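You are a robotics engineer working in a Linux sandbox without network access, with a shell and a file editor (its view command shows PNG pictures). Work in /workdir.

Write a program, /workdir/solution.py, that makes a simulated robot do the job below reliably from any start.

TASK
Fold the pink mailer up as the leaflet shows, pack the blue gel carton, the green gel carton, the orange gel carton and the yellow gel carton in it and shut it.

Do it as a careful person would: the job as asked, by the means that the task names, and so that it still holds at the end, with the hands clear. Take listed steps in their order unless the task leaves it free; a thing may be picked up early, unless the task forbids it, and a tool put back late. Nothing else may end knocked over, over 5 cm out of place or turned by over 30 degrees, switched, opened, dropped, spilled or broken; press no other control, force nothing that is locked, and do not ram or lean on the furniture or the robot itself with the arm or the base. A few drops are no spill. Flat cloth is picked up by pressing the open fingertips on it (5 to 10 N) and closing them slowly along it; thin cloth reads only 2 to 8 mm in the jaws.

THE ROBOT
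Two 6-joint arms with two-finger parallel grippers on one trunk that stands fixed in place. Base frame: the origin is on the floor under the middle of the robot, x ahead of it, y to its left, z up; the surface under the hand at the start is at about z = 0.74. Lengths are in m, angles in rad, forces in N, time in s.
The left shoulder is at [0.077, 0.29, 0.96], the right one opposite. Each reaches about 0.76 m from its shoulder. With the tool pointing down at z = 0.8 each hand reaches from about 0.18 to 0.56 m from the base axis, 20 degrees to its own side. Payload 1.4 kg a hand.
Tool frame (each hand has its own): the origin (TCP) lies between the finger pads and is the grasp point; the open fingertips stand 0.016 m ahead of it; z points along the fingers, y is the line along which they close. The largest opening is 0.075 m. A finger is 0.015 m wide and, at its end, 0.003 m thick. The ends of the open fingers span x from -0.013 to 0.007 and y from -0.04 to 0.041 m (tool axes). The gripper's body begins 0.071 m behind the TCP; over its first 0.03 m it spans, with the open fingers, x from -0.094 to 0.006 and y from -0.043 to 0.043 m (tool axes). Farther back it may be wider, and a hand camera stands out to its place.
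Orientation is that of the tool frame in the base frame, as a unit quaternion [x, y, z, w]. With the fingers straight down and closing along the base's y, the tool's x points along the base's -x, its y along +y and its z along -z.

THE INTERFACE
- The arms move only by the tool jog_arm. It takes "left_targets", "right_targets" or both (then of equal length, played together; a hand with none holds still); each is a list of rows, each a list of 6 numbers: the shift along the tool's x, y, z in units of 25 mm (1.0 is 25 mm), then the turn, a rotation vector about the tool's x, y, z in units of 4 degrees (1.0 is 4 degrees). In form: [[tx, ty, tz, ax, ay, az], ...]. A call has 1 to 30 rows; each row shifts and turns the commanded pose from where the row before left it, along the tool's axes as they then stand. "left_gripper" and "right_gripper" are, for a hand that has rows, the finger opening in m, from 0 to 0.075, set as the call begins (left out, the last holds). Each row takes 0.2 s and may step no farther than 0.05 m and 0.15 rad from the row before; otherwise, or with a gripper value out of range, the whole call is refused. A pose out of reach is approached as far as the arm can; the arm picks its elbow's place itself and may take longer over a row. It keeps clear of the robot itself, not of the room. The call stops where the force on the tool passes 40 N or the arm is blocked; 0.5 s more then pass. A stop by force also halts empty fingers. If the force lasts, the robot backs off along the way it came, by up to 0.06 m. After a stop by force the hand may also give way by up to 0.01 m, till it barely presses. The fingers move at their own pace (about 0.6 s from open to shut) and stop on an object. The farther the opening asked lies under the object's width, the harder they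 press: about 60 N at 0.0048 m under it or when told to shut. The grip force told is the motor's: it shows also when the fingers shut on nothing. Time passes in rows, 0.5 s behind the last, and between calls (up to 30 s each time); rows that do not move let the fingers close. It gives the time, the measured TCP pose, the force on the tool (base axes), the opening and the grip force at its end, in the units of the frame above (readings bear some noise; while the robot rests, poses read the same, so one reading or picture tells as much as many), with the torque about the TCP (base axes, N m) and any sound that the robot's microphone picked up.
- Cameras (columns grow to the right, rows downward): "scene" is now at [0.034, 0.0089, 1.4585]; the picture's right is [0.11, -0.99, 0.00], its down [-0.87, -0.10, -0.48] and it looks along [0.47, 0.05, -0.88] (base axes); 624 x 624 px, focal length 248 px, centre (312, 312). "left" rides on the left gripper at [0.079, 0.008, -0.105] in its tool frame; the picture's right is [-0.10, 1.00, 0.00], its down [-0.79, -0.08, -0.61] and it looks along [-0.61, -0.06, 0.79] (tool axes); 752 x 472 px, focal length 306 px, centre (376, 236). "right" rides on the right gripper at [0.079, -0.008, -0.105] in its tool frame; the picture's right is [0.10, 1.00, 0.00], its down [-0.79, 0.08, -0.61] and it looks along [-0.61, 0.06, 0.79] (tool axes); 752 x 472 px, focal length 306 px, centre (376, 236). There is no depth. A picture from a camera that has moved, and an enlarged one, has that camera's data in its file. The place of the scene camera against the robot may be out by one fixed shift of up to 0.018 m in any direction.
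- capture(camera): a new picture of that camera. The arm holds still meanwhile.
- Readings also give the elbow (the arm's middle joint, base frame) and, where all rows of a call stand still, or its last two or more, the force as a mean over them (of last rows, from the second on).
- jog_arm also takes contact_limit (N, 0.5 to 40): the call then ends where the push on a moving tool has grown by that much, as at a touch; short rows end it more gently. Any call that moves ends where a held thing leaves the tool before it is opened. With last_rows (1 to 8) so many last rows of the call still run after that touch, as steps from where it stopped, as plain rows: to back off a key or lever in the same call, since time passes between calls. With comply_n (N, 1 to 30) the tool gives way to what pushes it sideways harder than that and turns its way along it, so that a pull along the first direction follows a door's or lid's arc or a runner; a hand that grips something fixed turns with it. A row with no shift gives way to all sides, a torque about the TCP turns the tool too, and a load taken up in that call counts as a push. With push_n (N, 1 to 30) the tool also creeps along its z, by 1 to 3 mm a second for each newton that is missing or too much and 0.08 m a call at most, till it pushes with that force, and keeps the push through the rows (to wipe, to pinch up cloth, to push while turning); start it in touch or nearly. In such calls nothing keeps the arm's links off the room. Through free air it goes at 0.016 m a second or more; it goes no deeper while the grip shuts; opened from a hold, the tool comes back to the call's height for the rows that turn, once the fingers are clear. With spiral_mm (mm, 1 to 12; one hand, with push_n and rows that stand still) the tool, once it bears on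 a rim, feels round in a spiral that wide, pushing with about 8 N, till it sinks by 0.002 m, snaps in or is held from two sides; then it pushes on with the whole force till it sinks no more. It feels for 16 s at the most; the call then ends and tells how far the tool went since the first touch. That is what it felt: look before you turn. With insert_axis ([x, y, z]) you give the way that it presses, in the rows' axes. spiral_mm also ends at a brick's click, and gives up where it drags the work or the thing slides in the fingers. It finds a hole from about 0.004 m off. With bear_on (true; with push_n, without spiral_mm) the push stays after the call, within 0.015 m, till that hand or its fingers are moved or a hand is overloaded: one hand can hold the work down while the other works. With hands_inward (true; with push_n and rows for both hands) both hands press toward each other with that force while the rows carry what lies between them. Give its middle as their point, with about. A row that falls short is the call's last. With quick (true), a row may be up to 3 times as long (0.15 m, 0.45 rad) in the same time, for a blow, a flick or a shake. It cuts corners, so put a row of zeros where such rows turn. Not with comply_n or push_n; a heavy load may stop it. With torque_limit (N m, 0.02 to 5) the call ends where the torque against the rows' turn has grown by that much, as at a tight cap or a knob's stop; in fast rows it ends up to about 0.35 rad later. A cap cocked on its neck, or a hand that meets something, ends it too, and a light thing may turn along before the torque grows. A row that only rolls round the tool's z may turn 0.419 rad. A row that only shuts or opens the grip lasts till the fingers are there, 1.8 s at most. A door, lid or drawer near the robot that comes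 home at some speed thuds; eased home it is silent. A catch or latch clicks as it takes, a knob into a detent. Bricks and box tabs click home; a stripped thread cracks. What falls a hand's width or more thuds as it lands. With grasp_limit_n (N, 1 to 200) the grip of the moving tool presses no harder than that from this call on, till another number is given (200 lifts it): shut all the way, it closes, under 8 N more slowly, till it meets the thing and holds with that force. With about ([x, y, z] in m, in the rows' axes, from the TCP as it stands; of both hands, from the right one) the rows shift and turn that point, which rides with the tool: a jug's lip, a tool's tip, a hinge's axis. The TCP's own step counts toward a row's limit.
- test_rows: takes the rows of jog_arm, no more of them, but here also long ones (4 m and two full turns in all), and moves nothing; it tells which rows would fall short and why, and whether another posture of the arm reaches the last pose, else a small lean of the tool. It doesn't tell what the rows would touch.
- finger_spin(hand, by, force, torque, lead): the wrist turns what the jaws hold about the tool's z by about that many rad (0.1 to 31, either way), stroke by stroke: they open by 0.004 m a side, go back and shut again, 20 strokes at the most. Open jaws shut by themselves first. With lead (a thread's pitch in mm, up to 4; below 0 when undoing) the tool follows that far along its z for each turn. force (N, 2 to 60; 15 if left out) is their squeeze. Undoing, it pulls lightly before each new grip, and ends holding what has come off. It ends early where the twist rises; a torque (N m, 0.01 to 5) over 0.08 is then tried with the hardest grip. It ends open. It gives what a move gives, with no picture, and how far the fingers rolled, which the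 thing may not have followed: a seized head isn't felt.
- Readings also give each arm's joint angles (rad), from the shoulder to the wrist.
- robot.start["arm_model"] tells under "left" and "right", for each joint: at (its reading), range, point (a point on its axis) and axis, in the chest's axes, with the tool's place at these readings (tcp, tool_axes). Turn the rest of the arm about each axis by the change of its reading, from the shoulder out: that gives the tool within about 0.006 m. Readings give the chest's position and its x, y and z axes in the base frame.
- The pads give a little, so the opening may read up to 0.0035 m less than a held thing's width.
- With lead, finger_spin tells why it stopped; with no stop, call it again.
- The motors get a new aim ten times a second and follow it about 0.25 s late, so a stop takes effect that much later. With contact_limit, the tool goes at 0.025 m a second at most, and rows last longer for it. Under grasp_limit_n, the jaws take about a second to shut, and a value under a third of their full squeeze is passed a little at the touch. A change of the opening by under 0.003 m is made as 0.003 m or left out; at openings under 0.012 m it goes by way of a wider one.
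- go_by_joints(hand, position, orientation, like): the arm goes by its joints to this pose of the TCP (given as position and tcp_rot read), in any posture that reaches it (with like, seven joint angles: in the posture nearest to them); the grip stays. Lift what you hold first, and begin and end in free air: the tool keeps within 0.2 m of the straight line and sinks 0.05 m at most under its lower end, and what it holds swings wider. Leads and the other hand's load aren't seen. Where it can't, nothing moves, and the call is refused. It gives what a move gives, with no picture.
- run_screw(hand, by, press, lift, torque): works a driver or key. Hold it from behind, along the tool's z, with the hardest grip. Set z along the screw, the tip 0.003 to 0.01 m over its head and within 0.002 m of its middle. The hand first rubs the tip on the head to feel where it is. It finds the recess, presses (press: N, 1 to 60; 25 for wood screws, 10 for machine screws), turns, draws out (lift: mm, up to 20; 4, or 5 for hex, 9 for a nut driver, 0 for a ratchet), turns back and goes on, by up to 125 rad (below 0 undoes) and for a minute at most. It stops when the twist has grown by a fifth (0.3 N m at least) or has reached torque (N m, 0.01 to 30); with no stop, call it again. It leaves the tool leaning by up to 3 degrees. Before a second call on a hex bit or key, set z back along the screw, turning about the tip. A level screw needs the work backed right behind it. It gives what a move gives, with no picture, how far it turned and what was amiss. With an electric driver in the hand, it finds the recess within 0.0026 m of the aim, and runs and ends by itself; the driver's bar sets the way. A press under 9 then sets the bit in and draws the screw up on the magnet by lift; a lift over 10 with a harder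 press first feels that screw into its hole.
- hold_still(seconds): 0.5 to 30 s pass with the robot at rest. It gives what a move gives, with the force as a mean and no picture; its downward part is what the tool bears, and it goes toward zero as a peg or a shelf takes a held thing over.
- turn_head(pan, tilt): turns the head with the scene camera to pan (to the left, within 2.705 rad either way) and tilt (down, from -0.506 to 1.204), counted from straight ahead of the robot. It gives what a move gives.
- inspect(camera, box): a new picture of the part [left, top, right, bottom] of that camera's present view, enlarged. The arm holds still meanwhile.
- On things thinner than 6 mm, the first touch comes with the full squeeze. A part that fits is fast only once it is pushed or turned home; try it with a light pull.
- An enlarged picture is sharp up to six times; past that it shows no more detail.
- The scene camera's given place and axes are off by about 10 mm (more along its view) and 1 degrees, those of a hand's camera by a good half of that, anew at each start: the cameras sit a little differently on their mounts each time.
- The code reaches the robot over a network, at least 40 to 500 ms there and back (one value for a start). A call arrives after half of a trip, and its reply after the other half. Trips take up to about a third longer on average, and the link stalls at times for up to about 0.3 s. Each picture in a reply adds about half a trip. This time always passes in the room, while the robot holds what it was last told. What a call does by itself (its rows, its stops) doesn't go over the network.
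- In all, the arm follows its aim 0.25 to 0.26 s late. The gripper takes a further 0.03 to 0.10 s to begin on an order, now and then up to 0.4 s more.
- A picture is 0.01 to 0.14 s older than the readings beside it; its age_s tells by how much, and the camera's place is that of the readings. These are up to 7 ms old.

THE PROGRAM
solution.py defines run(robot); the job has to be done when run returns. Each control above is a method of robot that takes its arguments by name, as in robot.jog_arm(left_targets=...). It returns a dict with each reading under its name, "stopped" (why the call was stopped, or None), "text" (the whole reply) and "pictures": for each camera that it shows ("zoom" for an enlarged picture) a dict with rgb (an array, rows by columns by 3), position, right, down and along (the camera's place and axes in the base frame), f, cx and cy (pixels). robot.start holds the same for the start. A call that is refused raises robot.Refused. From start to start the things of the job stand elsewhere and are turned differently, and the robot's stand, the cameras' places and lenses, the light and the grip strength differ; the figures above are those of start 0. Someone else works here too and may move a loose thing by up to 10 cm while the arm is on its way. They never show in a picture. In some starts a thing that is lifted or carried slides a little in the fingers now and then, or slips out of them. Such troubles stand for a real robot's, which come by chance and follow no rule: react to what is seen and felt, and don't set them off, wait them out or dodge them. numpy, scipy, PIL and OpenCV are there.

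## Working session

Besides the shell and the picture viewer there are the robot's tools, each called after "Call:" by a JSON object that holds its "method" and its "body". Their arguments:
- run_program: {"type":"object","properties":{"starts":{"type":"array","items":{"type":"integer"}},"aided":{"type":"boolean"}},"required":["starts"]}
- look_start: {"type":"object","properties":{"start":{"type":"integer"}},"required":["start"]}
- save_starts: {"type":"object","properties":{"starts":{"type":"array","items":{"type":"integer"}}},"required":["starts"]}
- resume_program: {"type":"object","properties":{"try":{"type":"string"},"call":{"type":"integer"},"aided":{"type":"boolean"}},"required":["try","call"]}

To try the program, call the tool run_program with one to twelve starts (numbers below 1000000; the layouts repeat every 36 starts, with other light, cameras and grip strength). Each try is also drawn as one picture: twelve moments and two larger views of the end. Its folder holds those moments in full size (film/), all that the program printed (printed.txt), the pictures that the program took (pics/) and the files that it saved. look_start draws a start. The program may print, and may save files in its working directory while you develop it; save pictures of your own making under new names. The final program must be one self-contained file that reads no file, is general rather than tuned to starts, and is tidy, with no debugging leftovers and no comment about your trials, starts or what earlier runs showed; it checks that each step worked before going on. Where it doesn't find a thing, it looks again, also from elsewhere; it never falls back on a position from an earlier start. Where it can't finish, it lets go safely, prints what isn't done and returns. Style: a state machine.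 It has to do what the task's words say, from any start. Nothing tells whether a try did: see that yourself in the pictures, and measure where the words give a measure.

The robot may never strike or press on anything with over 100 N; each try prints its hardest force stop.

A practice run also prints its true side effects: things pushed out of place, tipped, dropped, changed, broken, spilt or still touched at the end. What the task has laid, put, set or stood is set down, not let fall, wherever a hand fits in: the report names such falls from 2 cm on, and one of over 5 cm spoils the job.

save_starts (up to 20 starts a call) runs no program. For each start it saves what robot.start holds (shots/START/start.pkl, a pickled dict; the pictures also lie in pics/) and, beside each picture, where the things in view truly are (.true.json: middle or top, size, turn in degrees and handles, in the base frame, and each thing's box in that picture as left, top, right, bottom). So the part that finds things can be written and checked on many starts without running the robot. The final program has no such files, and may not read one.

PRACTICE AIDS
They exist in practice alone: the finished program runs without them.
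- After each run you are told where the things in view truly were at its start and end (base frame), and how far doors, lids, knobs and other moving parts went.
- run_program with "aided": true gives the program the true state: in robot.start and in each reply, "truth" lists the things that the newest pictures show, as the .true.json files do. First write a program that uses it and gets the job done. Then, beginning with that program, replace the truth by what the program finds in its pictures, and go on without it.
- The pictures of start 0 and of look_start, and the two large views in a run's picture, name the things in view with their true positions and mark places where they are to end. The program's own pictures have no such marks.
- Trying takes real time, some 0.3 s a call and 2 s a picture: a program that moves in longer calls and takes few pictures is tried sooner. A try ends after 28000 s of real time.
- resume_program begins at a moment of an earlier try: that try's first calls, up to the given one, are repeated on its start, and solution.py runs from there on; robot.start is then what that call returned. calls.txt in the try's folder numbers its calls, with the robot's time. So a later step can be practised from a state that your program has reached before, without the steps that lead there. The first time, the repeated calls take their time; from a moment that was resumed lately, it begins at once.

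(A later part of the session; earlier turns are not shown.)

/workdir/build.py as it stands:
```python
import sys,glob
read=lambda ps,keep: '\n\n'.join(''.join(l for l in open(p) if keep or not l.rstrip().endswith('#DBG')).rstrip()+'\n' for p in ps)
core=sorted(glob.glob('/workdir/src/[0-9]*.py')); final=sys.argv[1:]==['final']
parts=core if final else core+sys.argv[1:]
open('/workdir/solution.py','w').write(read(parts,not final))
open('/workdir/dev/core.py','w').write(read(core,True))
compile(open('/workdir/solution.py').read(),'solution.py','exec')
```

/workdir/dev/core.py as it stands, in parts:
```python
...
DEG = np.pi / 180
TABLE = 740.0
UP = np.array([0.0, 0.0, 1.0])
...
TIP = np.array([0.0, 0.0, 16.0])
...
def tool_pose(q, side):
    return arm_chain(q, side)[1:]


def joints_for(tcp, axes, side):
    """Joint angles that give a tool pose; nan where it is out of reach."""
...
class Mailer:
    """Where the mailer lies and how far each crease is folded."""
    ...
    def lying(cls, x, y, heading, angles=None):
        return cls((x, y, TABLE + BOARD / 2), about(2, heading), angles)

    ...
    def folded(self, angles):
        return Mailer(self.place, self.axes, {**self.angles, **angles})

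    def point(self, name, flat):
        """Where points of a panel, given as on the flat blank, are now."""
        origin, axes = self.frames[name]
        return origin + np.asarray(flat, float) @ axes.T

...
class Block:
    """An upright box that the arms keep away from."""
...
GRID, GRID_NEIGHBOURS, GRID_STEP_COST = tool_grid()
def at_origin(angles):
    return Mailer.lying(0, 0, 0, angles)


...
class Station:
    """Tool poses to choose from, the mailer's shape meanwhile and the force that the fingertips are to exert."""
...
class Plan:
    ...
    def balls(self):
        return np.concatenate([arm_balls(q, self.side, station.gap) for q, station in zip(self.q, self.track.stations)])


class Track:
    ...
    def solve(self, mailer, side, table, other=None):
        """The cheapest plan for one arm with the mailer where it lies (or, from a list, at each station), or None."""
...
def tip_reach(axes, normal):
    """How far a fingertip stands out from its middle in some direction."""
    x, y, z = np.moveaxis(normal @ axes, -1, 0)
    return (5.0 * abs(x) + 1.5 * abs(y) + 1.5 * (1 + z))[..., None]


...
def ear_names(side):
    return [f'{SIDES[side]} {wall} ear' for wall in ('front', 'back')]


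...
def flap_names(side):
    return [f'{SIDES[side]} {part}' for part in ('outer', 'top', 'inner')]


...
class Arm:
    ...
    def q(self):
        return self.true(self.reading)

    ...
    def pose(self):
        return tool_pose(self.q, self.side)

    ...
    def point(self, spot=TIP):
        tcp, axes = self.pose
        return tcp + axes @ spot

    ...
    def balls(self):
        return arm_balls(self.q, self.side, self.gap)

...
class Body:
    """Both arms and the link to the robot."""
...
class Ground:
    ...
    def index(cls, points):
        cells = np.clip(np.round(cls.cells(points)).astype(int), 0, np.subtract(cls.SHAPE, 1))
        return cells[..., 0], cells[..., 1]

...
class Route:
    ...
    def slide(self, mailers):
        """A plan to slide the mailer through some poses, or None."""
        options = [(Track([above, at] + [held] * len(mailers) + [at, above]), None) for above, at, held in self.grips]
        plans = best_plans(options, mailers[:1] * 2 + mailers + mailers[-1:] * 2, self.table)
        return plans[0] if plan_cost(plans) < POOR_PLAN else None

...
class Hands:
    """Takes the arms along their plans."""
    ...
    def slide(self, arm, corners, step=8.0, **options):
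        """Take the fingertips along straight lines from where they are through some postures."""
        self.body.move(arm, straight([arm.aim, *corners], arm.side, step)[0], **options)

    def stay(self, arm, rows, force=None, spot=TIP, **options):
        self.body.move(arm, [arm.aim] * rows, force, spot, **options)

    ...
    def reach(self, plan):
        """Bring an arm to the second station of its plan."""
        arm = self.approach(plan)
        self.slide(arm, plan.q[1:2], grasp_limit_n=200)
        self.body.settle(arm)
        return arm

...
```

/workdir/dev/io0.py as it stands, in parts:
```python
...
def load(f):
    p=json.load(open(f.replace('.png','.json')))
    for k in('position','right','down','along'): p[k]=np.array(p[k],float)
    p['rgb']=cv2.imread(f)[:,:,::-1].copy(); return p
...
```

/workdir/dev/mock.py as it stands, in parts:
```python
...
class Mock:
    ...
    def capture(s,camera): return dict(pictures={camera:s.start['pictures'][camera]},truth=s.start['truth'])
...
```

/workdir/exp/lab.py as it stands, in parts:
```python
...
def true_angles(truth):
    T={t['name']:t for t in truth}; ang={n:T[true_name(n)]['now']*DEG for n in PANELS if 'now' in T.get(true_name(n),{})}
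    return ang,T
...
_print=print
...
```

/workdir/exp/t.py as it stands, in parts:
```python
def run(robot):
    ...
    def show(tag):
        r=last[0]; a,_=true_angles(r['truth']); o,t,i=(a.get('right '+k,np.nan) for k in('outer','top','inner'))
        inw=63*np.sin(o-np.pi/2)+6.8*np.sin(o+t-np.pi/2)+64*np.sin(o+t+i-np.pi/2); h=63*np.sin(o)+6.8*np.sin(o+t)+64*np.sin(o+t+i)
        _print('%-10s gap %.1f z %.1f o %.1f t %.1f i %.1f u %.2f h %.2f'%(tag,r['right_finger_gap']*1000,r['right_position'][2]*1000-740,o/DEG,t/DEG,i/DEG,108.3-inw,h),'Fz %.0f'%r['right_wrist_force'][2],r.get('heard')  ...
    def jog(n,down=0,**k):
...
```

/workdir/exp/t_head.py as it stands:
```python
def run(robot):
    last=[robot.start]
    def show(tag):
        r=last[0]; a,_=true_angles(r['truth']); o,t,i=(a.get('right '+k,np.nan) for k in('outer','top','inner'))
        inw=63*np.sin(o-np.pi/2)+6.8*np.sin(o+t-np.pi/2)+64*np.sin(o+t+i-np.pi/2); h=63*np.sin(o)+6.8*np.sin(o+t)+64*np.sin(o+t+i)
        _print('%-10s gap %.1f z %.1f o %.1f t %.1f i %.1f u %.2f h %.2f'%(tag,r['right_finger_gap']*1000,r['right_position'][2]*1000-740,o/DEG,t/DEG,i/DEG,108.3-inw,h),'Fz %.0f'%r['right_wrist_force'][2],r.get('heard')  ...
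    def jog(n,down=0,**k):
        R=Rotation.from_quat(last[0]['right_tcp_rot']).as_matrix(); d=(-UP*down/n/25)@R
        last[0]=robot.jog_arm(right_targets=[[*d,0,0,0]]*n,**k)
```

```bash
cd /workdir && for r in 043 044 045 046 047 050; do echo == $r; cat runs/${r}_start7/printed.txt | cut -c1-170 | tail -14; done
```

```text
== 043
seen [380.   0.] lid 0.0  t 998.2
seen [380.   0.] lid 0.0 front=77 back=73 RfrontE=77 RbackE=76 Router=44 Rtop=49 Rinner=13 LfrontE=75 LbackE=75 Linner=19 guessed ['front', 'back', 'right outer', 'right 
plan right cost 0.01 tip [163.8 -20.   67.7] z [-7.2  4.1 -5.6] x [-3.2 -9.1 -2.5]
plan left cost 0.69 tip [-71.8   0.   60. ] z [ 6.4  0.  -7.7] x [ 7.7 -0.   6.4]
 touch   l t1014 gap 73.7 lag 1 -2 1 rot 0 0 -1 F 1 1 -1 | LbackE=76 | moved 0 0 1 0
 hold    l t1017 gap 73.3 lag -1 -2 -2 rot 0 1 -1 F 2 0 -9 |  | moved 0 0 1 0
 cinch   l t1018 gap 63.8 lag -3 -2 -2 rot 0 1 -1 F 3 1 -10 | front=79 back=77 | moved 0 0 -0 0
 cinch   l t1020 gap 54.3 lag -3 -3 -2 rot -0 0 -0 F 5 2 -11 | front=81 back=81 LfrontE=76 LbackE=77 | moved 0 0 -0 0
 cinch   l t1022 gap 45.6 lag -3 -2 -1 rot -1 0 -0 F 5 2 -10 | back=83 LfrontE=81 LbackE=81 | moved 0 0 -0 0
 cinch   l t1023 gap 37.6 lag 0 -2 0 rot -1 -0 -0 F 4 2 -9 | front=82 back=85 lid=-1 LfrontE=87 LbackE=88 | moved 0 0 -0 0
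 cinch   l t1024 gap 31.2 lag 2 -2 1 rot -0 -0 -1 F 3 2 -9 | front=83 back=87 RbackE=83 LfrontE=91 LbackE=92 | moved 0 0 -0 0
TROUBLE the arm was stopped: stopped in row 1 (right hand): the held thing left the tool; the commanded pose is now the measured one
== 044
right_finger_force: 0.1
right_joint angles: [0.632, 0.466, 0.0, 2.218, 0.105, 1.773, 0.578]
right_elbow: [0.1722, -0.2182, 1.196]
chest position: [0.0, 0.0001, 0.9601]
chest axes: [[1.0, 0.0, 0.0], [0.0, 1.0, 0.0], [0.0, 0.0, 1.0]]
head pan, tilt: [-0.4, 1.002]
start gap 18.2 0.1 {'right outer wall': 89.9, 'right inner wall': 109.6, 'right wall top': 69.3}
200 gap 8.4 50.0 {'right outer wall': 90.1, 'right inner wall': 110.2, 'right wall top': 69.9}
30 gap 8.7 31.2 {'right outer wall': 90.1, 'right inner wall': 110.2, 'right wall top': 69.9}
18 gap 8.7 20.5 {'right outer wall': 90.1, 'right inner wall': 110.2, 'right wall top': 69.9}
10 gap 9.1 10.5 {'right outer wall': 90.0, 'right inner wall': 110.0, 'right wall top': 70.1}
6 gap 9.1 5.9 {'right outer wall': 90.0, 'right inner wall': 109.9, 'right wall top': 70.1}
3 gap 9.1 5.8 {'right outer wall': 90.0, 'right inner wall': 109.9, 'right wall top': 70.2}
open gap 25.1 0.1 {'right outer wall': 89.9, 'right inner wall': 109.2, 'right wall top': 69.5}
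== 045
plan right cost 0.09 tip [105.1  -0.   65.4] z [-0.   4.1 -9.1] x [ 8.1 -5.4 -2.4]
 touch   r t1133 gap 0.0 lag -1 -1 5 rot 0 0 -0 F -0 2 -5 | Rwing=1 | moved 0 0 -0 0
 hold    r t1135 gap 0.0 lag -2 -5 -1 rot -1 0 0 F 0 1 -25 |  | moved 0 0 -0 0
 seat    r t1135 gap 0.0 lag -2 -5 -1 rot -1 0 0 F 0 1 -25 |  | moved 0 0 -0 0
 off     r t1139 gap 0.0 lag -0 -2 -2 rot -0 -0 -0 F -1 -1 3 |  | moved 0 0 -0 0
seen [382.   0.] lid 0.0 front=86 back=89 RfrontE=90 RbackE=90 Router=90 Rtop=90 Rinner=90 LfrontE=74 LbackE=75 Linner=19 guessed ['right inner', 'right top', 'right oute
plan left cost 0.00 tip [-126.2  -20.5   35.8] z [ 5.4  2.2 -8.1] x [-4.4 -7.5 -5. ]
plan right cost 0.00 tip [ 70.  -30.    2.5] z [-1.8  1.  -9.8] x [ 9.8  0.1 -1.8]
 held    l t1205 gap 0.0 lag -0 -2 -2 rot -0 0 -0 F 1 -1 -2 | front=84 back=88 Rtop=70 Rinner=108 LfrontE=148 | moved 0 0 -0 0
seen [382.   0.] lid 0.0 front=84 back=88 RfrontE=90 RbackE=90 Router=90 Rtop=70 Rinner=108 LfrontE=89 LbackE=76 Linner=19 guessed ['left front ear'] t 1236.5
plan left cost 0.15 tip [-124.2   19.    34.5] z [ 7.5  4.3 -5. ] x [ 5.4 -8.4  0.9]
plan right cost 0.00 tip [ 70.  -30.    2.3] z [-0.   2.1 -9.8] x [ 8.1 -5.7 -1.2]
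 held    l t1294 gap 0.0 lag -0 -1 -2 rot -0 0 0 F 1 1 -0 | back=86 Rinner=108 LfrontE=88 LbackE=151 | moved 0 0 -0 0
seen [382.   0.] lid 0.0 front=84 back=86 RfrontE=90 RbackE=90 Router=90 Rtop=70 Rinner=108 LfrontE=88 LbackE=89 Linner=19 guessed ['left back ear'] t 1326.1
== 046
seen [382.   0.] lid 0.0  t 1330.1
seen [382.   0.] lid 0.0 front=84 back=86 RfrontE=90 RbackE=90 Router=90 Rtop=70 Rinner=108 LfrontE=88 LbackE=90 Linner=19 guessed ['front', 'back', 'right outer', 'right
== 047
left_elbow: [0.226, 0.251, 1.1751]
right_position: [0.3408, -0.1029, 0.7598]
right_tcp_rot: [-0.01, 0.982, 0.018, 0.189]
right_wrist_force: [2.4, 1.4, 15.9]
right_ft_torque: [-0.12, -0.09, -0.02]
right_finger_gap: 0.0091
right_finger_force: 13.8
right_joint angles: [0.634, 0.468, 0.0, 2.229, 0.113, 1.759, 0.581]
right_elbow: [0.172, -0.2182, 1.196]
right hand out of reach, approached as far as the arm can: row 1 (row 1: the arm would meet the robot's body; short by 0.017 m and 0.052 rad)
right joints allow a turn about the tool's z of: [1.396, -2.793]
chest position: [-0.0001, 0.0002, 0.9601]
chest axes: [[1.0, 0.0, 0.0002], [0.0, 1.0, -0.0001], [-0.0002, 0.0001, 1.0]]
head pan, tilt: [-0.4, 1.002]
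== 050
 at 9    l t1511 gap 45.6 lag -1 -1 -0 rot -1 -0 0 F 0 -0 -4 | Louter=90 Ltop=82 Linner=31 | moved 0 0 -0 0
 at 10   l t1514 gap 39.5 lag 1 -1 3 rot 0 -0 -0 F -0 -0 -1 | Ltop=96 Linner=34 | moved 0 0 -0 0
 at 11   l t1515 gap 37.6 lag 2 0 3 rot 0 -0 0 F 0 0 -3 | Ltop=99 Linner=42 | moved 0 0 -0 0
 at 12   l t1517 gap 31.5 lag 2 3 2 rot 1 -0 -0 F 1 1 -6 | Linner=54 | moved 0 0 -0 0
   SOUND t1526 heard: click, click
 at 13   l t1526 gap 12.5 lag 3 2 2 rot 0 -1 -0 F -0 0 -2 | front=89 LfrontE=90 LbackE=90 Louter=90 Ltop=80 Linner=99 | moved 6 1 -0 1
 squeezedl t1530 gap 8.7 lag 3 2 2 rot 1 -1 0 F -0 -0 0 | Ltop=81 | moved 4 1 1 1
 seated  l t1536 gap 9.5 lag 1 -1 -4 rot -0 -0 -0 F -0 -0 -1 | Ltop=82 Linner=98 | moved 2 -0 -0 1
 squeezedl t1541 gap 8.7 lag -0 -1 -2 rot -1 -0 -0 F -0 -0 4 | Ltop=83 Linner=97 | moved 1 -0 1 1
 seated  l t1547 gap 9.1 lag 0 -1 -1 rot -0 -0 -0 F 0 0 -3 |  | moved 1 -0 -0 0
 squeezedl t1552 gap 8.7 lag -0 -2 0 rot -1 0 -0 F -0 -0 3 | Ltop=84 Linner=96 | moved 0 0 1 1
 seated  l t1557 gap 9.1 lag -1 -3 -2 rot -1 0 -0 F 0 0 -3 | Ltop=85 Linner=96 | moved -0 -1 -0 0
False
seen [378.  -2.] lid 0.0 front=89 back=89 RfrontE=90 RbackE=90 Router=90 Rtop=81 Rinner=99 LfrontE=90 LbackE=90 Louter=90 Ltop=80 Linner=99 guessed 3 t 1584.9
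```

```bash
cd /workdir && cat runs/047_start7/calls.txt | tail -12 | cut -c1-260; echo; grep -n -v -E "^(left|right|chest|head)" runs/047_start7/printed.txt | cut -c1-200 | head -30; echo; awk '$0 ~ /15(1[5-9]|2[0-9]|30)\./' runs/050_start7/calls.txt | cut -c1-240
```

```text
485 1088.3 s jog_arm
486 1090.5 s jog_arm
487 1091.0 s capture
488 1092.6 s jog_arm
489 1094.7 s jog_arm
490 1095.3 s capture
491 1097.5 s jog_arm
492 1098.1 s capture
493 1099.7 s jog_arm
494 1101.3 s jog_arm
495 1101.7 s capture
496 1103.2 s jog_arm

1:start gap 18.2 0.1 z 10.3 {'outer wall': 89.9, 'inner wall': 109.6, 'wall top': 69.3}
2:squeezed gap 8.4 50.0 z 20.0 {'outer wall': 90.1, 'inner wall': 110.6, 'wall top': 69.5}
3:6 gap 9.1 8.3 z 20.3 {'outer wall': 90.0, 'inner wall': 110.4, 'wall top': 69.6}
4:   SOUND t1077 heard: click, click [("right joints allow a turn about the tool's z of", [1.396, -2.793]), ('heard', 'click, click')]
5:press 10 gap 9.5 4.3 z 9.7 {'outer wall': 89.7, 'inner wall': 100.0, 'wall top': 80.3}
6:press 15 gap 9.5 4.5 z 5.4 {'outer wall': 90.1, 'inner wall': 99.9, 'wall top': 80.4}
7:press 20 gap 9.5 4.0 z 4.8 {'outer wall': 90.0, 'inner wall': 99.9, 'wall top': 80.4}
8:open gap 18.2 0.1 z 8.2 {'outer wall': 89.6, 'inner wall': 98.9, 'wall top': 80.3}
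9:squeezed gap 8.4 49.8 z 19.8 {'outer wall': 90.0, 'inner wall': 99.5, 'wall top': 80.9}
10:12 gap 9.1 12.9 z 19.8 {'outer wall': 90.0, 'inner wall': 99.5, 'wall top': 80.9}
11:press 16 gap 9.1 13.1 z 12.0 {'outer wall': 90.0, 'inner wall': 99.5, 'wall top': 80.9}
12:Traceback (most recent call last):
13:  File "<frozen runpy>", line 203, in _run_module_as_main
14:  File "<frozen runpy>", line 88, in _run_code
17:  File "solution.py", line 1400, in run
18:    lab.slide(arm,[joints_for(t+UP*10*(1-f),R,arm.side)],force=-UP*F*f); lab.stay(arm,3,-UP*F*f); show('press %.0f'%(F*f))
19:    ~~~~~~~~~^^^^^^^^^^^^^^^^^^^^^^^^^^^^^^^^^^^^^^^^^^^^^^^^^^^^^^^^^^
20:  File "solution.py", line 1130, in slide
21:    self.body.move(arm, straight([arm.aim, *corners], arm.side, step)[0], **options)
22:    ~~~~~~~~~~~~~~^^^^^^^^^^^^^^^^^^^^^^^^^^^^^^^^^^^^^^^^^^^^^^^^^^^^^^^^^^^^^^^^^^
23:  File "solution.py", line 1026, in move
24:    self.send({arm: arm.commands(np.atleast_2d(path), force, spot)}, **options)
25:    ~~~~~~~~~^^^^^^^^^^^^^^^^^^^^^^^^^^^^^^^^^^^^^^^^^^^^^^^^^^^^^^^^^^^^^^^^^^
26:  File "solution.py", line 1067, in send
27:    raise Trouble(f"the arm was stopped: {stopped or self.reply['text']}")
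28:<run_path>.Trouble: the arm was stopped: t: 1103.2

670 1515.2 s jog_arm
671 1516.9 s jog_arm
672 1519.4 s jog_arm
673 1521.0 s jog_arm
674 1523.0 s jog_arm
675 1524.2 s jog_arm
676 1525.9 s jog_arm
677 1527.1 s jog_arm
678 1528.4 s jog_arm
679 1530.4 s jog_arm
```

```bash
cd /workdir && cat src/35_tracks.py; sed -n 15,50p src/37_moves.py; sed -n 78,138p src/37_moves.py
```

```text
# ---------------------------------------------------------------- tracks
# A track is a row of stations in the mailer's frame. Each station offers the same number of tool poses (ways); the
# planner picks one way for each station, changing between neighbouring ways only.

WANTED_JOINT_ROOM, LEAST_JOINT_ROOM, MOST_STRAIN = 0.3, 0.07, 0.16


def tool_grid():
    """Orientations of a tool that points down or aslant, and for each its neighbours."""
    ways = []
    for tilt in np.arange(0, 73, 12) * DEG:
        for heading in np.linspace(0, 2 * np.pi, max(1, round(28 * np.sin(tilt))), endpoint=False):
            lean = turn(tilt * np.array([np.cos(heading), np.sin(heading), 0]))
            ways.append(lean @ about(2, np.arange(20) * np.pi / 10) @ about(1, np.pi))
    ways = np.concatenate(ways)
    quaternions = Rotation.from_matrix(ways).as_quat().astype('f4')
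    nearness = abs(quaternions @ quaternions.T)
    neighbours = np.argsort(-nearness, axis=1)[:, :13]
    apart = 2 * np.arccos(np.minimum(np.take_along_axis(nearness, neighbours, 1), 1))
    return ways, neighbours, 3 * apart ** 2


GRID, GRID_NEIGHBOURS, GRID_STEP_COST = tool_grid()


def at_origin(angles):
    return Mailer.lying(0, 0, 0, angles)


def shortfall(value, wanted, least):
    """0 from the wanted value up, 1 at the least one and infinite below it."""
    return np.where(value >= least, (np.maximum(wanted - value, 0) / (wanted - least)) ** 2, np.inf)


class Station:
    """Tool poses to choose from, the mailer's shape meanwhile and the force that the fingertips are to exert."""

    def __init__(self, mailer, tips, axes, gap=0.0, touch=True, held=(), force=None, cost=0.0, spot=TIP):
        self.mailer, self.gap, self.touch, self.force = mailer, gap, touch, force
        self.axes, self.spot = axes, np.broadcast_to(spot, (len(axes), 3))
        self.tcp = tips - axes @ TIP
        self.cost = cost + np.zeros(len(axes))
        self.allow_for([mailer], held)

    def allow_for(self, shapes, held=()):
        """Add what it costs that the hand comes near the card in any of some shapes."""
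        ways = np.flatnonzero(np.isfinite(self.cost))
        room = [hand_room(shape, self.tcp[ways], self.axes[ways], self.gap, WANTED_ROOM, self.touch, held) for shape in shapes]
        self.cost[ways] += shortfall(np.min(room, axis=0), WANTED_ROOM, LEAST_ROOM)


class Plan:
    """One arm's way along a track."""

    def __init__(self, track, side, ways, q, cost):
        self.track, self.side, self.ways, self.q, self.cost = track, side, ways, q, cost

    def balls(self):
        return np.concatenate([arm_balls(q, self.side, station.gap) for q, station in zip(self.q, self.track.stations)])


class Track:
    def __init__(self, stations, neighbours=None, step_cost=None, **facts):
        count = len(stations[0].tcp)
        self.stations, self.facts = stations, facts
        self.neighbours = np.arange(count)[:, None] if neighbours is None else neighbours
        self.step_cost = np.zeros(self.neighbours.shape) if step_cost is None else step_cost
        self.cost = self.pruned(np.array([station.cost for station in stations]))

    def pruned(self, cost):
        """The costs, with the ways ruled out that no chain through all stations uses."""
        for order in (range(len(cost)), range(len(cost) - 1, -1, -1)):
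            for before, now in zip(order, order[1:]):
                cost[now][np.isinf(cost[before][self.neighbours]).all(1)] = np.inf
        return cost

    def solve(self, mailer, side, table, other=None):
        """The cheapest plan for one arm with the mailer where it lies (or, from a list, at each station), or None."""
        cost, postures = self.cost.copy(), np.zeros(self.cost.shape + (6,))
        mailers = mailer if isinstance(mailer, list) else [mailer] * len(cost)
        for k, (station, mailer) in enumerate(zip(self.stations, mailers)):
            ways = np.flatnonzero(np.isfinite(cost[k] + (cost[k - 1][self.neighbours].min(1) if k else 0)))
            postures[k, ways] = joints_for(station.tcp[ways] @ mailer.axes.T + mailer.place * (1, 1, 0),
                                           mailer.axes @ station.axes[ways], side)
            cost[k] += shortfall(joint_room(postures[k]), WANTED_JOINT_ROOM, LEAST_JOINT_ROOM)
            if np.isinf(cost[k]).all():
                return None
        cost = self.pruned(cost)
        checked = np.zeros(cost.shape, bool)
        for breadth in (0.3, 1.0, 3.0, np.inf):
            through, ways = self.cheapest(cost)
            if ways is None or checked[np.arange(len(ways)), ways].all():
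                break
            for k, station in enumerate(self.stations):
                new = np.flatnonzero(~checked[k] & (through[k] < through[k].min() + breadth))
                if len(new):
                    cost[k, new] += self.arm_cost(station, new, Scene(mailers[k], table, other), side, postures[k, new])
                    checked[k, new] = True
        through, ways = self.cheapest(cost)
        if ways is None:
            return None
        return Plan(self, side, ways, postures[np.arange(len(ways)), ways], through[0].min() / len(ways))

    @staticmethod
    def arm_cost(station, ways, scene, side, q):
        """What it costs that the arm comes near things, that a push comes near its limits or the table's edge."""
        shape = scene.mailer.folded(station.mailer.angles)
        room = np.minimum(scene.outer_room(q, side, station.gap, WANTED_ROOM),
                          card_room(shape, link_balls(arm_chain(q, side)[0]), WANTED_ROOM).min(1))
        cost = shortfall(room, WANTED_ROOM, LEAST_ROOM)
        if station.force is not None:
            command = q + spot_rates(q, side, station.spot[ways, None]) @ (shape.axes @ station.force) / STIFFNESS
            cost += shortfall(joint_room(command), 0.1, 0.04) + shortfall(-abs(command - q).max(1), -0.07, -MOST_STRAIN)
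            cost += shortfall(trunk_room(placed(hand_balls(station.gap), *tool_pose(command, side))), WANTED_ROOM, LEAST_ROOM)
            if station.force[2] < -4:
                tcp, axes = tool_pose(q, side)
                tips = tcp + apply(axes, TIP + np.outer([-0.5, 0.5], (0, station.gap, 0))[:, None])
                spots = np.where(tips[..., 2:] < TABLE + 10, tips, tcp + apply(axes, station.spot[ways]))
                cost += shortfall(scene.table.support(spots).min(0), 25.0, 6.0)
        return cost

    def cheapest(self, cost):
        """The cost of the best chain through each way of each station, and the best chain."""
        ahead, behind = cost.copy(), cost.copy()
        for k in range(1, len(cost)):
            behind[k] += (behind[k - 1][self.neighbours] + self.step_cost).min(1)
            ahead[-1 - k] += (ahead[-k][self.neighbours] + self.step_cost).min(1)
        if np.isinf(ahead[0]).all():
            return None, None
        ways = [ahead[0].argmin()]
        for k in range(1, len(cost)):
            near = self.neighbours[ways[-1]]
            ways.append(near[(ahead[k][near] + self.step_cost[ways[-1]]).argmin()])
        return ahead + behind - np.where(np.isinf(cost), 0, cost), np.array(ways)


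def solve_pair(work, hold, mailer, side, table):
    """Plans for a working arm and for the other arm, which holds the mailer down; None if they don't fit together."""
    first, holder = work.solve(mailer, side, table), hold.solve(mailer, -side, table)
    if not (first and holder):
        return None
    pairs = [(first, hold.solve(mailer, -side, table, first.balls()))]
    if not pairs[0][1] or pairs[0][1].cost > holder.cost + 0.3:
        pairs.append((work.solve(mailer, side, table, holder.balls()), holder))
    return min((pair for pair in pairs if all(pair)), key=lambda pair: pair[0].cost + pair[1].cost, default=None)
def combinations(*choices):
    return [column.ravel() for column in np.meshgrid(*choices, indexing='ij')]


def tip_reach(axes, normal):
    """How far a fingertip stands out from its middle in some direction."""
    x, y, z = np.moveaxis(normal @ axes, -1, 0)
    return (5.0 * abs(x) + 1.5 * abs(y) + 1.5 * (1 + z))[..., None]


def on_outside(mailer, name, flat, axes):
    """Where the shut fingertips are when they lie at a point behind a panel and the fingers touch its face or edge.

    Also gives how far the tips then stand off the panel.
    """
    panel, balls = PANELS[name], hand_balls(0, FINE_FINGER)[:2 * len(FINE_FINGER)]
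    local = np.reshape(flat, (-1, 1, 3)) + (balls[:, :3] - TIP) @ np.swapaxes(mailer.frames[name][1].T @ axes, -1, -2)
    beyond = np.maximum((local @ panel.normals.T - panel.offsets).max(-1), 0)
    radii = balls[:, 3]
    depth = np.where(beyond < radii, local[..., 2] + np.sqrt(np.maximum(radii ** 2 - beyond ** 2, 0)), 0).max(-1)
    return mailer.point(name, flat - np.multiply.outer(depth + BOARD / 2, UP)), depth


def panel_spot(name, out, along):
    """The flat point of a panel that lies so far out from its crease and at that place along it."""
    panel = PANELS[name]
    return panel.hinge + np.multiply.outer(out, panel.outward) + np.multiply.outer(along, abs(panel.axis))


def jaw_axes(closing, pointing, sign, lean):
    """Tools that close along a line and, from pointing one way, lean about that line."""
    y = np.multiply.outer(sign, closing)
    z = np.multiply.outer(np.cos(lean), pointing) + np.multiply.outer(np.sin(lean), np.cross(closing, pointing))
    return np.stack([np.cross(y, z), y, z], -1)




def hold_track(shapes, spots):
    """The shut fingers press on the base while the mailer takes some shapes."""
    ways = GRID[(GRID[:, 2, 2] < -0.45) & (np.arange(len(GRID)) % 2 == 0)]
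    axes = np.tile(ways, (len(spots), 1, 1))
    tips = np.repeat([(u, v, TABLE + BOARD) for u, v in spots], len(ways), 0) + UP * tip_reach(axes, UP)
    pressing = Station(shapes[0], tips, axes, force=-UP * HOLD_PRESS)
    pressing.allow_for(shapes[1:])
    above = [Station(shape, tips + UP * 25, axes, touch=False) for shape in (shapes[0], shapes[-1])]
    return Track([above[0], Station(shapes[0], tips + UP * 2, axes), pressing, above[1]])


def ear_names(side):
    return [f'{SIDES[side]} {wall} ear' for wall in ('front', 'back')]


def cinch_track(angles, side):
    """The slanted backs of the open fingers press on two ears and close, which stands the front and back walls up."""
    mailer, ears, spots = at_origin(angles), ear_names(side), []
    for ear, end in zip(ears, (-1, 1)):
        edge = np.c_[np.array(EAR_SHAPE[3:5]) * (side, end), (0, 0)]
        spots.append(edge[0] + np.interp(44.0, end * mailer.point(ear, edge)[:, 1], (0, 1)) * (edge[1] - edge[0]))
    upright = {'front': 94 * DEG, 'back': 94 * DEG, **dict.fromkeys(ears, 92 * DEG)}
    sign, lean, swing = combinations([1, -1], np.array([32, 36, 40]) * DEG, np.array([-8, 0, 8]) * DEG)
    stations = []
    for share in np.linspace(0, 1, 6):
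        shape = mailer.folded({name: angles[name] + share * (angle - angles[name]) for name, angle in upright.items()})
        near, far = (shape.point(ear, spot) for ear, spot in zip(ears, spots))
        closing = unit((far - near) * (0, 1, 1))
        axes = about(2, swing) @ jaw_axes(closing, unit(closing * closing[2] - UP), sign, sign * lean)
        tips, gap = (near + far) / 2 + axes @ (TIP - FINGER_BACK), min(np.linalg.norm(far - near) - 14, 75.0)
        if not stations:
            stations = [Station(shape, tips + UP * 40, axes, gap, touch=False, cost=10 * (lean - 38 * DEG) ** 2 + 10 * swing ** 2),
                        Station(shape, tips + UP * 10, axes, gap, held=ears)]
        stations.append(Station(shape, tips, axes, gap, held=ears, force=-UP * CINCH_PRESS, spot=FINGER_BACK))
    return Track(stations + [Station(shape, tips + UP * 45, axes, gap, touch=False)])


def free_track(stations, **facts):
    return Track(stations, GRID_NEIGHBOURS, GRID_STEP_COST, **facts)


def push_station(mailer, name, spot, moments=None, away=0.0, back=0.0, deepest=14.0):
    """The shut fingers touch the outside of a panel and bend some creases, or stand away from it or drawn back."""
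    tips, depth = on_outside(mailer, name, spot, GRID)
    force = np.zeros(3)
    if moments:
        rates = [np.cross(mailer.way(crease, PANELS[crease].axis), mailer.point(name, spot) - mailer.point(crease, PANELS[crease].hinge))
                 for crease in moments]
        force = np.linalg.lstsq(rates, list(moments.values()), rcond=None)[0]
        force = force if len(moments) > 1 else mailer.way(name, UP) * (force @ force) / (force @ mailer.way(name, UP) + 1e-9)
    return Station(mailer, tips - away * mailer.way(name, UP) - back * GRID[:, :, 2], GRID, touch=not back, force=force,
                   held=[] if away else [name], cost=0.3 * shortfall(-depth, -0.4 * deepest, -deepest))


def stroke_stations(shapes, name, spots, moments, deepest=14.0):
    """The shut fingers come to a panel, push it through some shapes and go away."""
    return ([push_station(shapes[0], name, spots[0], away=16.0, back=25.0), push_station(shapes[0], name, spots[0], away=8.0)]
            + [push_station(*each[:1], name, *each[1:], deepest=deepest) for each in zip(shapes, spots, moments)]
            + [push_station(shapes[-1], name, spots[-1], away=10.0, back=25.0)])
```

```bash
cd /workdir
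sed -n 1,60p src/58_planner.py
```

```text
# ---------------------------------------------------------------- choosing plans, and places for the mailer
# A pose of the mailer is x, y and its heading; the last counts as the arc that a point of the lid goes.

POSE_SCALE = np.array([1.0, 1.0, 150.0])
POSE_STEP = np.array([20.0, 20.0, 10 * DEG])
POSES = np.array([260.0, -160.0, -130 * DEG]) + POSE_STEP * np.moveaxis(np.indices((14, 28, 15)), 0, -1)
HOME = np.array([390.0, 60.0, -90 * DEG])
GOOD_PLAN, POOR_PLAN = 0.3, 0.9


def pose_of(mailer):
    return np.array([*mailer.place[:2], (mailer.heading + 1.5 * np.pi) % (2 * np.pi) - 1.5 * np.pi])


def pose_distance(a, b):
    return np.linalg.norm((a - b) * POSE_SCALE, axis=-1)


def plan_cost(plans):
    return sum(plan.cost for plan in plans) if plans else np.inf


def best_plans(options, mailer, table):
    """The cheapest plans, for the working arm and any holding one, among some choices; None if none can be done."""
    best = None
    for work, hold in options:
        for side in SIDES:
            plans = solve_pair(work, hold, mailer, side, table) if hold else (work.solve(mailer, side, table),)
            if plans and plans[0] and plan_cost(plans) < plan_cost(best):
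                best = plans
    return best


def mailer_room(mailer, table, poses):
    """How far the card would be from other things, and its base from dropping off the table, in some poses."""
    origins, axes = frames_of(at_origin(mailer.angles))
    edge = (origins[EDGE_PANEL] + apply(axes[EDGE_PANEL], EDGE_POINT))[EDGE_IS_CUT][::3]
    points = np.vstack([CUBE[::2] * (75, 25, 0), edge]) @ np.swapaxes(about(2, poses[..., 2]), -1, -2) + poses[..., None, :] * (1, 1, 0)
    balls = np.concatenate([points, np.zeros(points.shape[:-1] + (1,))], -1).astype('f4')
    return np.minimum(table.room(balls[..., 4:, :]).min(-1), table.support(points[..., :4, :]).min(-1))


class Route:
    """The ways by which the mailer can be slid to other poses."""

    STEPS = np.moveaxis(np.indices((3, 3, 3)), 0, -1).reshape(-1, 3)

    def __init__(self, mailer, table, empty):
        self.mailer, self.table, self.start = mailer, table, pose_of(mailer)
        self.grips = [grip(mailer.angles) for grip, fits in ((pinch_drag, mailer.angles['front'] > STANDING), (press_drag, empty)) if fits]
        self.room, self.least = mailer_room(mailer, table, POSES), min(mailer_room(mailer, table, self.start) - 1, 4)
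        toll = 1 + np.maximum(15 - self.room, 0) ** 2 / 20 + 1e3 * (self.room < self.least - 8)
        away = pose_distance(POSES, self.start)
        self.length = self.direct = np.where(away < away.min() + 15, away * toll, np.inf)
        strides = pose_distance(POSE_STEP * (self.STEPS - 1), 0)[:, None, None, None] * toll
        for _ in range(45):
            padded = np.pad(self.length, 1, constant_values=np.inf)
            tries = np.array([padded[tuple(map(slice, step, step + toll.shape))] for step in self.STEPS]) + strides
            self.length = tries.min(0)
        tries[13] = np.inf
```

```bash
cd /workdir && cat > exp/t2.py <<'E'
def setup(robot,run,look,ang):
    saved=pickle.load(open('/workdir/runs/%s/meta.pkl'%run,'rb')); m=[x for x in saved['looks'] if x['call']==look][0]
    body=Body(robot); hands=Hands(body); hands.note=lambda *a:None
    for arm,(o,mt) in zip(body.arms,m['arms']):
        arm.offsets,arm.mount=o,mt; arm.aim=arm.q; arm.opening=arm.gap
    a,T=true_angles(robot.start['truth']); c=np.array(T['pink mailer']['centre'][:2])*1000+m['off']
    hands.mailer=Mailer.lying(*c,m['result'][2],{**m['result'][3],**{k:v*DEG for k,v in ang.items()},**a})
    t=hands.table; t.tray=Block(*saved['tray']); t.inside=saved['inside']; t.field=np.repeat(saved['field'],2,0)
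    return body,hands
def run(robot):
    body,hands=setup(robot,'061_start23',608,{'right outer':90,'right top':70,'right inner':110})
    L,R=body.arms; m=hands.mailer
    def show(tag):
        r=body.reply; a,_=true_angles(r['truth']); o,t,i=(a.get('right '+k,np.nan) for k in('outer','top','inner'))
        inw=63*np.sin(o-np.pi/2)+6.8*np.sin(o+t-np.pi/2)+64*np.sin(o+t+i-np.pi/2); h=63*np.sin(o)+6.8*np.sin(o+t)+64*np.sin(o+t+i)
        _print('%-8s gap %.1f o %.1f t %.1f i %.1f u %.2f h %.2f'%(tag,R.gap,o/DEG,t/DEG,i/DEG,108.3-inw,h),'Fz %.0f'%r['left_wrist_force'][2],(L.point()-m.place)@m.axes,body.heard)
    R.opening=0; hands.stay(R,5,grasp_limit_n=200); hands.stay(R,4,grasp_limit_n=6); show('sq')
    _print((R.point()-m.place)@m.axes,R.pose[1].T@m.axes*10)
    L.opening=L.gap+10; hands.stay(L,2); t,A=L.pose; hands.slide(L,[joints_for(t+UP*50,A,1)]); show('up')
    ang={**m.angles,'right outer':90*DEG,'right top':70*DEG,'right inner':110*DEG}; shape=at_origin(ang)
    ways=GRID[GRID[:,2,2]<-0.45]; spots=[(102,v) for v in(-50,-35,-20,20,35,50)]
    axes=np.tile(ways,(len(spots),1,1)); tips=np.repeat([(u,v,TABLE+1.4+66.6) for u,v in spots],len(ways),0)+UP*tip_reach(axes,UP)
    held=flap_names(1)+ear_names(1)
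    track=Track([Station(shape,tips+UP*25,axes,touch=False),Station(shape,tips+UP*2,axes,held=held),Station(shape,tips,axes,held=held,force=-UP*25)])
    plan=track.solve(m,1,hands.table,R.balls())
    if not plan: return _print('no plan')
    t,A=tool_pose(plan.q[2],1); _print(plan.cost,(t+A@TIP-m.place)@m.axes,A.T@m.axes*10)
    hands.mailer=m.folded(ang); hands.reach(plan); show('reach'); hands.slide(L,plan.q[2:3],4.0)
    for f in (4,8,12,16,20,24,28,32,36):
        hands.stay(L,3,-UP*f); show('p%d'%f)
        if body.heard: break
    robot.capture(camera='left')
STOP_AT=None
E
python3 build.py exp/lab.py exp/t2.py
```

```text
(no output)
```

Call:
{"method": "resume_program", "body": {"try": "061_start23", "call": 646, "aided": true}}

```text
start 23: the program ran to its end; ended at 1216 s after 4 calls; force stops 0; side effects: box right side is still touched; box right inner is still touched; picture: runs/067_start23/film.png
truly, at the start (base frame, m): pink mailer middle [0.314, 0.207, 0.741], turned -37.0 degrees; blue gel carton middle [0.581, 0.038, 0.766], turned -164.0 degrees; pink mailer inside top [0.317, 0.21, 0.743], turned -37.0 degrees; green gel carton middle [0.596, -0.031, 0.766], turned -169.0 degrees; orange gel carton middle [0.611, -0.099, 0.766], turned -166.0 degrees; yellow gel carton middle [0.627, -0.167, 0.766], turned -170.0 degrees; pink mailer back wall middle [0.373, 0.285, 0.741], turned to -0.0 degrees (shut 90.0, open 0.0); pink mailer front wall middle [0.256, 0.128, 0.741], turned to 0.0 degrees (shut 90.0, open 0.0); pink mailer left outer wall middle [0.203, 0.291, 0.741], turned to 0.0 degrees (shut 90.0, open 0.0); pink mailer right outer wall middle [0.426, 0.122, 0.741], turned to 0.0 degrees (shut 90.0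, open 0.0); pink mailer left back ear middle [0.265, 0.365, 0.741], turned to 0.0 degrees (shut 90.0, open 0.0); pink mailer right back ear middle [0.48, 0.203, 0.741], turned to 0.0 degrees (shut 90.0, open 0.0); pink mailer left wall top middle [0.175, 0.312, 0.741], turned to 0.0 degrees (shut 90.0, open 0.0); pink mailer lid middle [0.431, 0.362, 0.741], turned to 0.0 degrees (shut 90.0, open 0.0); pink mailer right wall top middle [0.454, 0.101, 0.741], turned to 0.0 degrees (shut 90.0, open 0.0); pink mailer right front ear middle [0.364, 0.048, 0.741], turned to -0.0 degrees (shut 90.0, open 0.0)
truly, at the end (base frame, m): pink mailer middle [0.372, 0.073, 0.742], turned -89.0 degrees; pink mailer inside top [0.376, 0.073, 0.743], turned -89.0 degrees; green gel carton middle [0.596, -0.031, 0.766], turned -169.0 degrees; orange gel carton middle [0.611, -0.099, 0.766], turned -166.0 degrees; yellow gel carton middle [0.627, -0.167, 0.766], turned -170.0 degrees; pink mailer right front ear middle [0.337, -0.033, 0.771], turned to 89.6 degrees (shut 90.0, open 0.0); pink mailer right inner wall middle [0.374, -0.029, 0.776], turned to 108.3 degrees (shut 90.0, open 0.0); pink mailer right outer wall middle [0.374, -0.035, 0.773], turned to 89.9 degrees (shut 90.0, open 0.0); pink mailer right wall top middle [0.374, -0.032, 0.806], turned to 71.8 degrees (shut 90.0, open 0.0); pink mailer left front ear middle [0.334, 0.182, 0.771], turned to 80.8 degrees (shut 90.0, open 0.0); pink mailer left back ear middle [0.409, 0.178, 0.773], turned to 90.8 degrees (shut 90.0, open 0.0); pink mailer front wall middle [0.306, 0.072, 0.773], turned to 90.8 degrees (shut 90.0, open 0.0); pink mailer left outer wall middle [0.37, 0.213, 0.742], turned to 0.0 degrees (shut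 90.0, open 0.0); pink mailer left lid wing middle [0.443, 0.194, 0.871], turned to 1.1 degrees (shut 90.0, open 0.0); pink mailer back wall middle [0.44, 0.074, 0.773], turned to 87.1 degrees (shut 90.0, open 0.0); pink mailer left wall top middle [0.37, 0.248, 0.742], turned to 0.3 degrees (shut 90.0, open 0.0)
truly, parts that move: pink mailer back wall turns from 90 (shut) to 0 (open) degrees: -0 at the start, -0 to 88.2 on the way, 87.1 at the end; pink mailer front wall turns from 90 (shut) to 0 (open) degrees: 0 at the start, 0 to 91.2 on the way, 90.8 at the end; pink mailer left outer wall turns from 90 (shut) to 0 (open) degrees: 0 at the start, 0 to 0.1 on the way, 0 at the end; pink mailer right outer wall turns from 90 (shut) to 0 (open) degrees: 0 at the start, 0 to 90.1 on the way, 89.9 at the end; pink mailer left back ear turns from 90 (shut) to 0 (open) degrees: 0 at the start, 0 to 96.1 on the way, 90.8 at the end; pink mailer right back ear turns from 90 (shut) to 0 (open) degrees: 0 at the start, 0 to 0 on the way, 0 at the end; pink mailer left wall top turns from 90 (shut) to 0 (open) degrees: 0 at the start, 0 to 0.3 on the way, 0.3 at the end; pink mailer lid turns from 90 (shut) to 0 (open) degrees: 0 at the start, -0.7 to 0 on the way, -0.2 at the end
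sq       gap 9.3 o 90.0 t 69.6 i 110.4 u 101.93 h 1.37 Fz 13 [-57.1 -11.4  52.6] 
[104.2 -33.1  19.6] [[ -0.1  -9.6  -2.8]
 [-10.    0.    0.1]
 [ -0.1   2.8  -9.6]]
up       gap 9.3 o 89.9 t 71.8 i 108.3 u 101.95 h 1.14 Fz -0 [-64.9 -24.7  66.2] 
no plan
```

```bash
cd /workdir && python3 - <<'E'
s=open('exp/t2.py').read()
head=s[:s.index("    R.opening=0; hands.stay")]
open('exp/t2_head.py','w').write(head)
open('exp/t2.py','w').write(head.replace("r['left_wrist_force']","r['right_wrist_force']").replace("(L.point()-m.place)@m.axes","(R.point()-m.place)@m.axes,'F %.1f B %.1f FE %.1f BE %.1f'%tuple(a.get(k,np.nan)/DEG for k in('front','back','right front ear','right back ear'))")+'''    R.opening=0; hands.stay(R,5,grasp_limit_n=200); show('f200'); hands.stay(R,4,grasp_limit_n=6); show('sq')
    hands.stay(R,15); show('wait')
    L.opening=L.gap+10; hands.stay(L,2); show('Lopen'); t,A=L.pose; hands.slide(L,[joints_for(t+UP*50,A,1)]); show('up')
    for k in range(2): hands.stay(R,15); show('wait')
    for f in (3,6,9,12,15,18):
        hands.stay(R,3,-UP*f); show('p%d'%f)
        if body.heard: break
STOP_AT=None
''')
E
python3 build.py exp/lab.py exp/t2.py
```

```text
(no output)
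```

Call:
{"method": "resume_program", "body": {"try": "061_start23", "call": 646, "aided": true}}

```text
start 23: the program ran to its end; ended at 1230 s after 10 calls; force stops 0; side effects: box right side is still touched; box right inner is still touched; picture: runs/068_start23/film.png
truly, at the start (base frame, m): pink mailer middle [0.314, 0.207, 0.741], turned -37.0 degrees; blue gel carton middle [0.581, 0.038, 0.766], turned -164.0 degrees; pink mailer inside top [0.317, 0.21, 0.743], turned -37.0 degrees; green gel carton middle [0.596, -0.031, 0.766], turned -169.0 degrees; orange gel carton middle [0.611, -0.099, 0.766], turned -166.0 degrees; yellow gel carton middle [0.627, -0.167, 0.766], turned -170.0 degrees; pink mailer back wall middle [0.373, 0.285, 0.741], turned to -0.0 degrees (shut 90.0, open 0.0); pink mailer front wall middle [0.256, 0.128, 0.741], turned to 0.0 degrees (shut 90.0, open 0.0); pink mailer left outer wall middle [0.203, 0.291, 0.741], turned to 0.0 degrees (shut 90.0, open 0.0); pink mailer right outer wall middle [0.426, 0.122, 0.741], turned to 0.0 degrees (shut 90.0, open 0.0); pink mailer left back ear middle [0.265, 0.365, 0.741], turned to 0.0 degrees (shut 90.0, open 0.0); pink mailer right back ear middle [0.48, 0.203, 0.741], turned to 0.0 degrees (shut 90.0, open 0.0); pink mailer left wall top middle [0.175, 0.312, 0.741], turned to 0.0 degrees (shut 90.0, open 0.0); pink mailer lid middle [0.431, 0.362, 0.741], turned to 0.0 degrees (shut 90.0, open 0.0); pink mailer right wall top middle [0.454, 0.101, 0.741], turned to 0.0 degrees (shut 90.0, open 0.0); pink mailer right front ear middle [0.364, 0.048, 0.741], turned to -0.0 degrees (shut 90.0, open 0.0)
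truly, at the end (base frame, m): pink mailer middle [0.372, 0.073, 0.742], turned -89.0 degrees; pink mailer inside top [0.376, 0.073, 0.743], turned -89.0 degrees; green gel carton middle [0.596, -0.031, 0.766], turned -169.0 degrees; orange gel carton middle [0.611, -0.099, 0.766], turned -166.0 degrees; yellow gel carton middle [0.627, -0.167, 0.766], turned -170.0 degrees; pink mailer right front ear middle [0.338, -0.033, 0.771], turned to 89.6 degrees (shut 90.0, open 0.0); pink mailer right inner wall middle [0.374, -0.029, 0.775], turned to 100.0 degrees (shut 90.0, open 0.0); pink mailer right outer wall middle [0.374, -0.035, 0.773], turned to 89.7 degrees (shut 90.0, open 0.0); pink mailer right wall top middle [0.374, -0.032, 0.805], turned to 80.3 degrees (shut 90.0, open 0.0); pink mailer left front ear middle [0.334, 0.182, 0.771], turned to 81.7 degrees (shut 90.0, open 0.0); pink mailer left back ear middle [0.409, 0.178, 0.773], turned to 90.8 degrees (shut 90.0, open 0.0); pink mailer front wall middle [0.306, 0.072, 0.773], turned to 90.7 degrees (shut 90.0, open 0.0); pink mailer left outer wall middle [0.37, 0.213, 0.742], turned to 0.0 degrees (shut 90.0, open 0.0); pink mailer left lid wing middle [0.443, 0.195, 0.871], turned to 1.1 degrees (shut 90.0, open 0.0); pink mailer back wall middle [0.44, 0.074, 0.773], turned to 87.4 degrees (shut 90.0, open 0.0); pink mailer lid middle [0.445, 0.074, 0.869], turned to -0.2 degrees (shut 90.0, open 0.0)
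truly, parts that move: pink mailer back wall turns from 90 (shut) to 0 (open) degrees: -0 at the start, -0 to 88.1 on the way, 87.4 at the end; pink mailer front wall turns from 90 (shut) to 0 (open) degrees: 0 at the start, 0 to 91.2 on the way, 90.7 at the end; pink mailer left outer wall turns from 90 (shut) to 0 (open) degrees: 0 at the start, 0 to 0.1 on the way, 0 at the end; pink mailer right outer wall turns from 90 (shut) to 0 (open) degrees: 0 at the start, 0 to 90.1 on the way, 89.7 at the end; pink mailer left back ear turns from 90 (shut) to 0 (open) degrees: 0 at the start, 0 to 96.1 on the way, 90.8 at the end; pink mailer right back ear turns from 90 (shut) to 0 (open) degrees: 0 at the start, 0 to 0 on the way, 0 at the end; pink mailer left wall top turns from 90 (shut) to 0 (open) degrees: 0 at the start, 0 to 0.3 on the way, 0.3 at the end; pink mailer lid turns from 90 (shut) to 0 (open) degrees: 0 at the start, -0.7 to 0 on the way, -0.2 at the end
f200     gap 8.4 o 90.0 t 69.3 i 110.8 u 102.05 h 1.40 Fz 8 [104.1 -33.3  19.6] F 91.2 B 87.1 FE 89.6 BE nan 
sq       gap 9.3 o 90.0 t 69.6 i 110.4 u 101.93 h 1.37 Fz 6 [104.2 -33.1  19.6] F 91.2 B 87.1 FE 89.6 BE nan 
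wait     gap 9.3 o 90.0 t 70.4 i 109.6 u 101.89 h 1.28 Fz 7 [103.7 -33.8  19.4] F 91.2 B 87.1 FE 89.6 BE nan 
Lopen    gap 9.3 o 89.9 t 71.3 i 108.8 u 101.97 h 1.19 Fz 6 [103.  -33.   19.5] F 91.0 B 88.1 FE 89.6 BE nan 
up       gap 9.3 o 89.9 t 72.4 i 107.7 u 101.93 h 1.07 Fz 8 [103.3 -32.8  19.6] F 90.8 B 87.1 FE 89.6 BE nan 
wait     gap 9.3 o 89.9 t 72.8 i 107.4 u 102.03 h 1.02 Fz 7 [103.9 -33.4  19.1] F 90.8 B 86.4 FE 89.6 BE nan 
wait     gap 9.3 o 89.9 t 73.1 i 107.1 u 102.02 h 0.99 Fz 6 [103.5 -33.   19.2] F 90.8 B 85.8 FE 89.6 BE nan 
p3       gap 9.3 o 89.9 t 74.1 i 106.0 u 101.87 h 0.87 Fz 9 [103.5 -33.   19.2] F 90.8 B 85.8 FE 89.6 BE nan 
p6       gap 9.3 o 89.8 t 75.0 i 105.2 u 101.96 h 0.78 Fz 11 [103.9 -34.   18. ] F 90.7 B 85.7 FE 89.6 BE nan 
p9       gap 9.3 o 89.7 t 80.3 i 100.0 u 101.93 h 0.18 Fz 13 [104.  -33.5  17.7] F 90.7 B 87.3 FE 89.6 BE nan click, click
```

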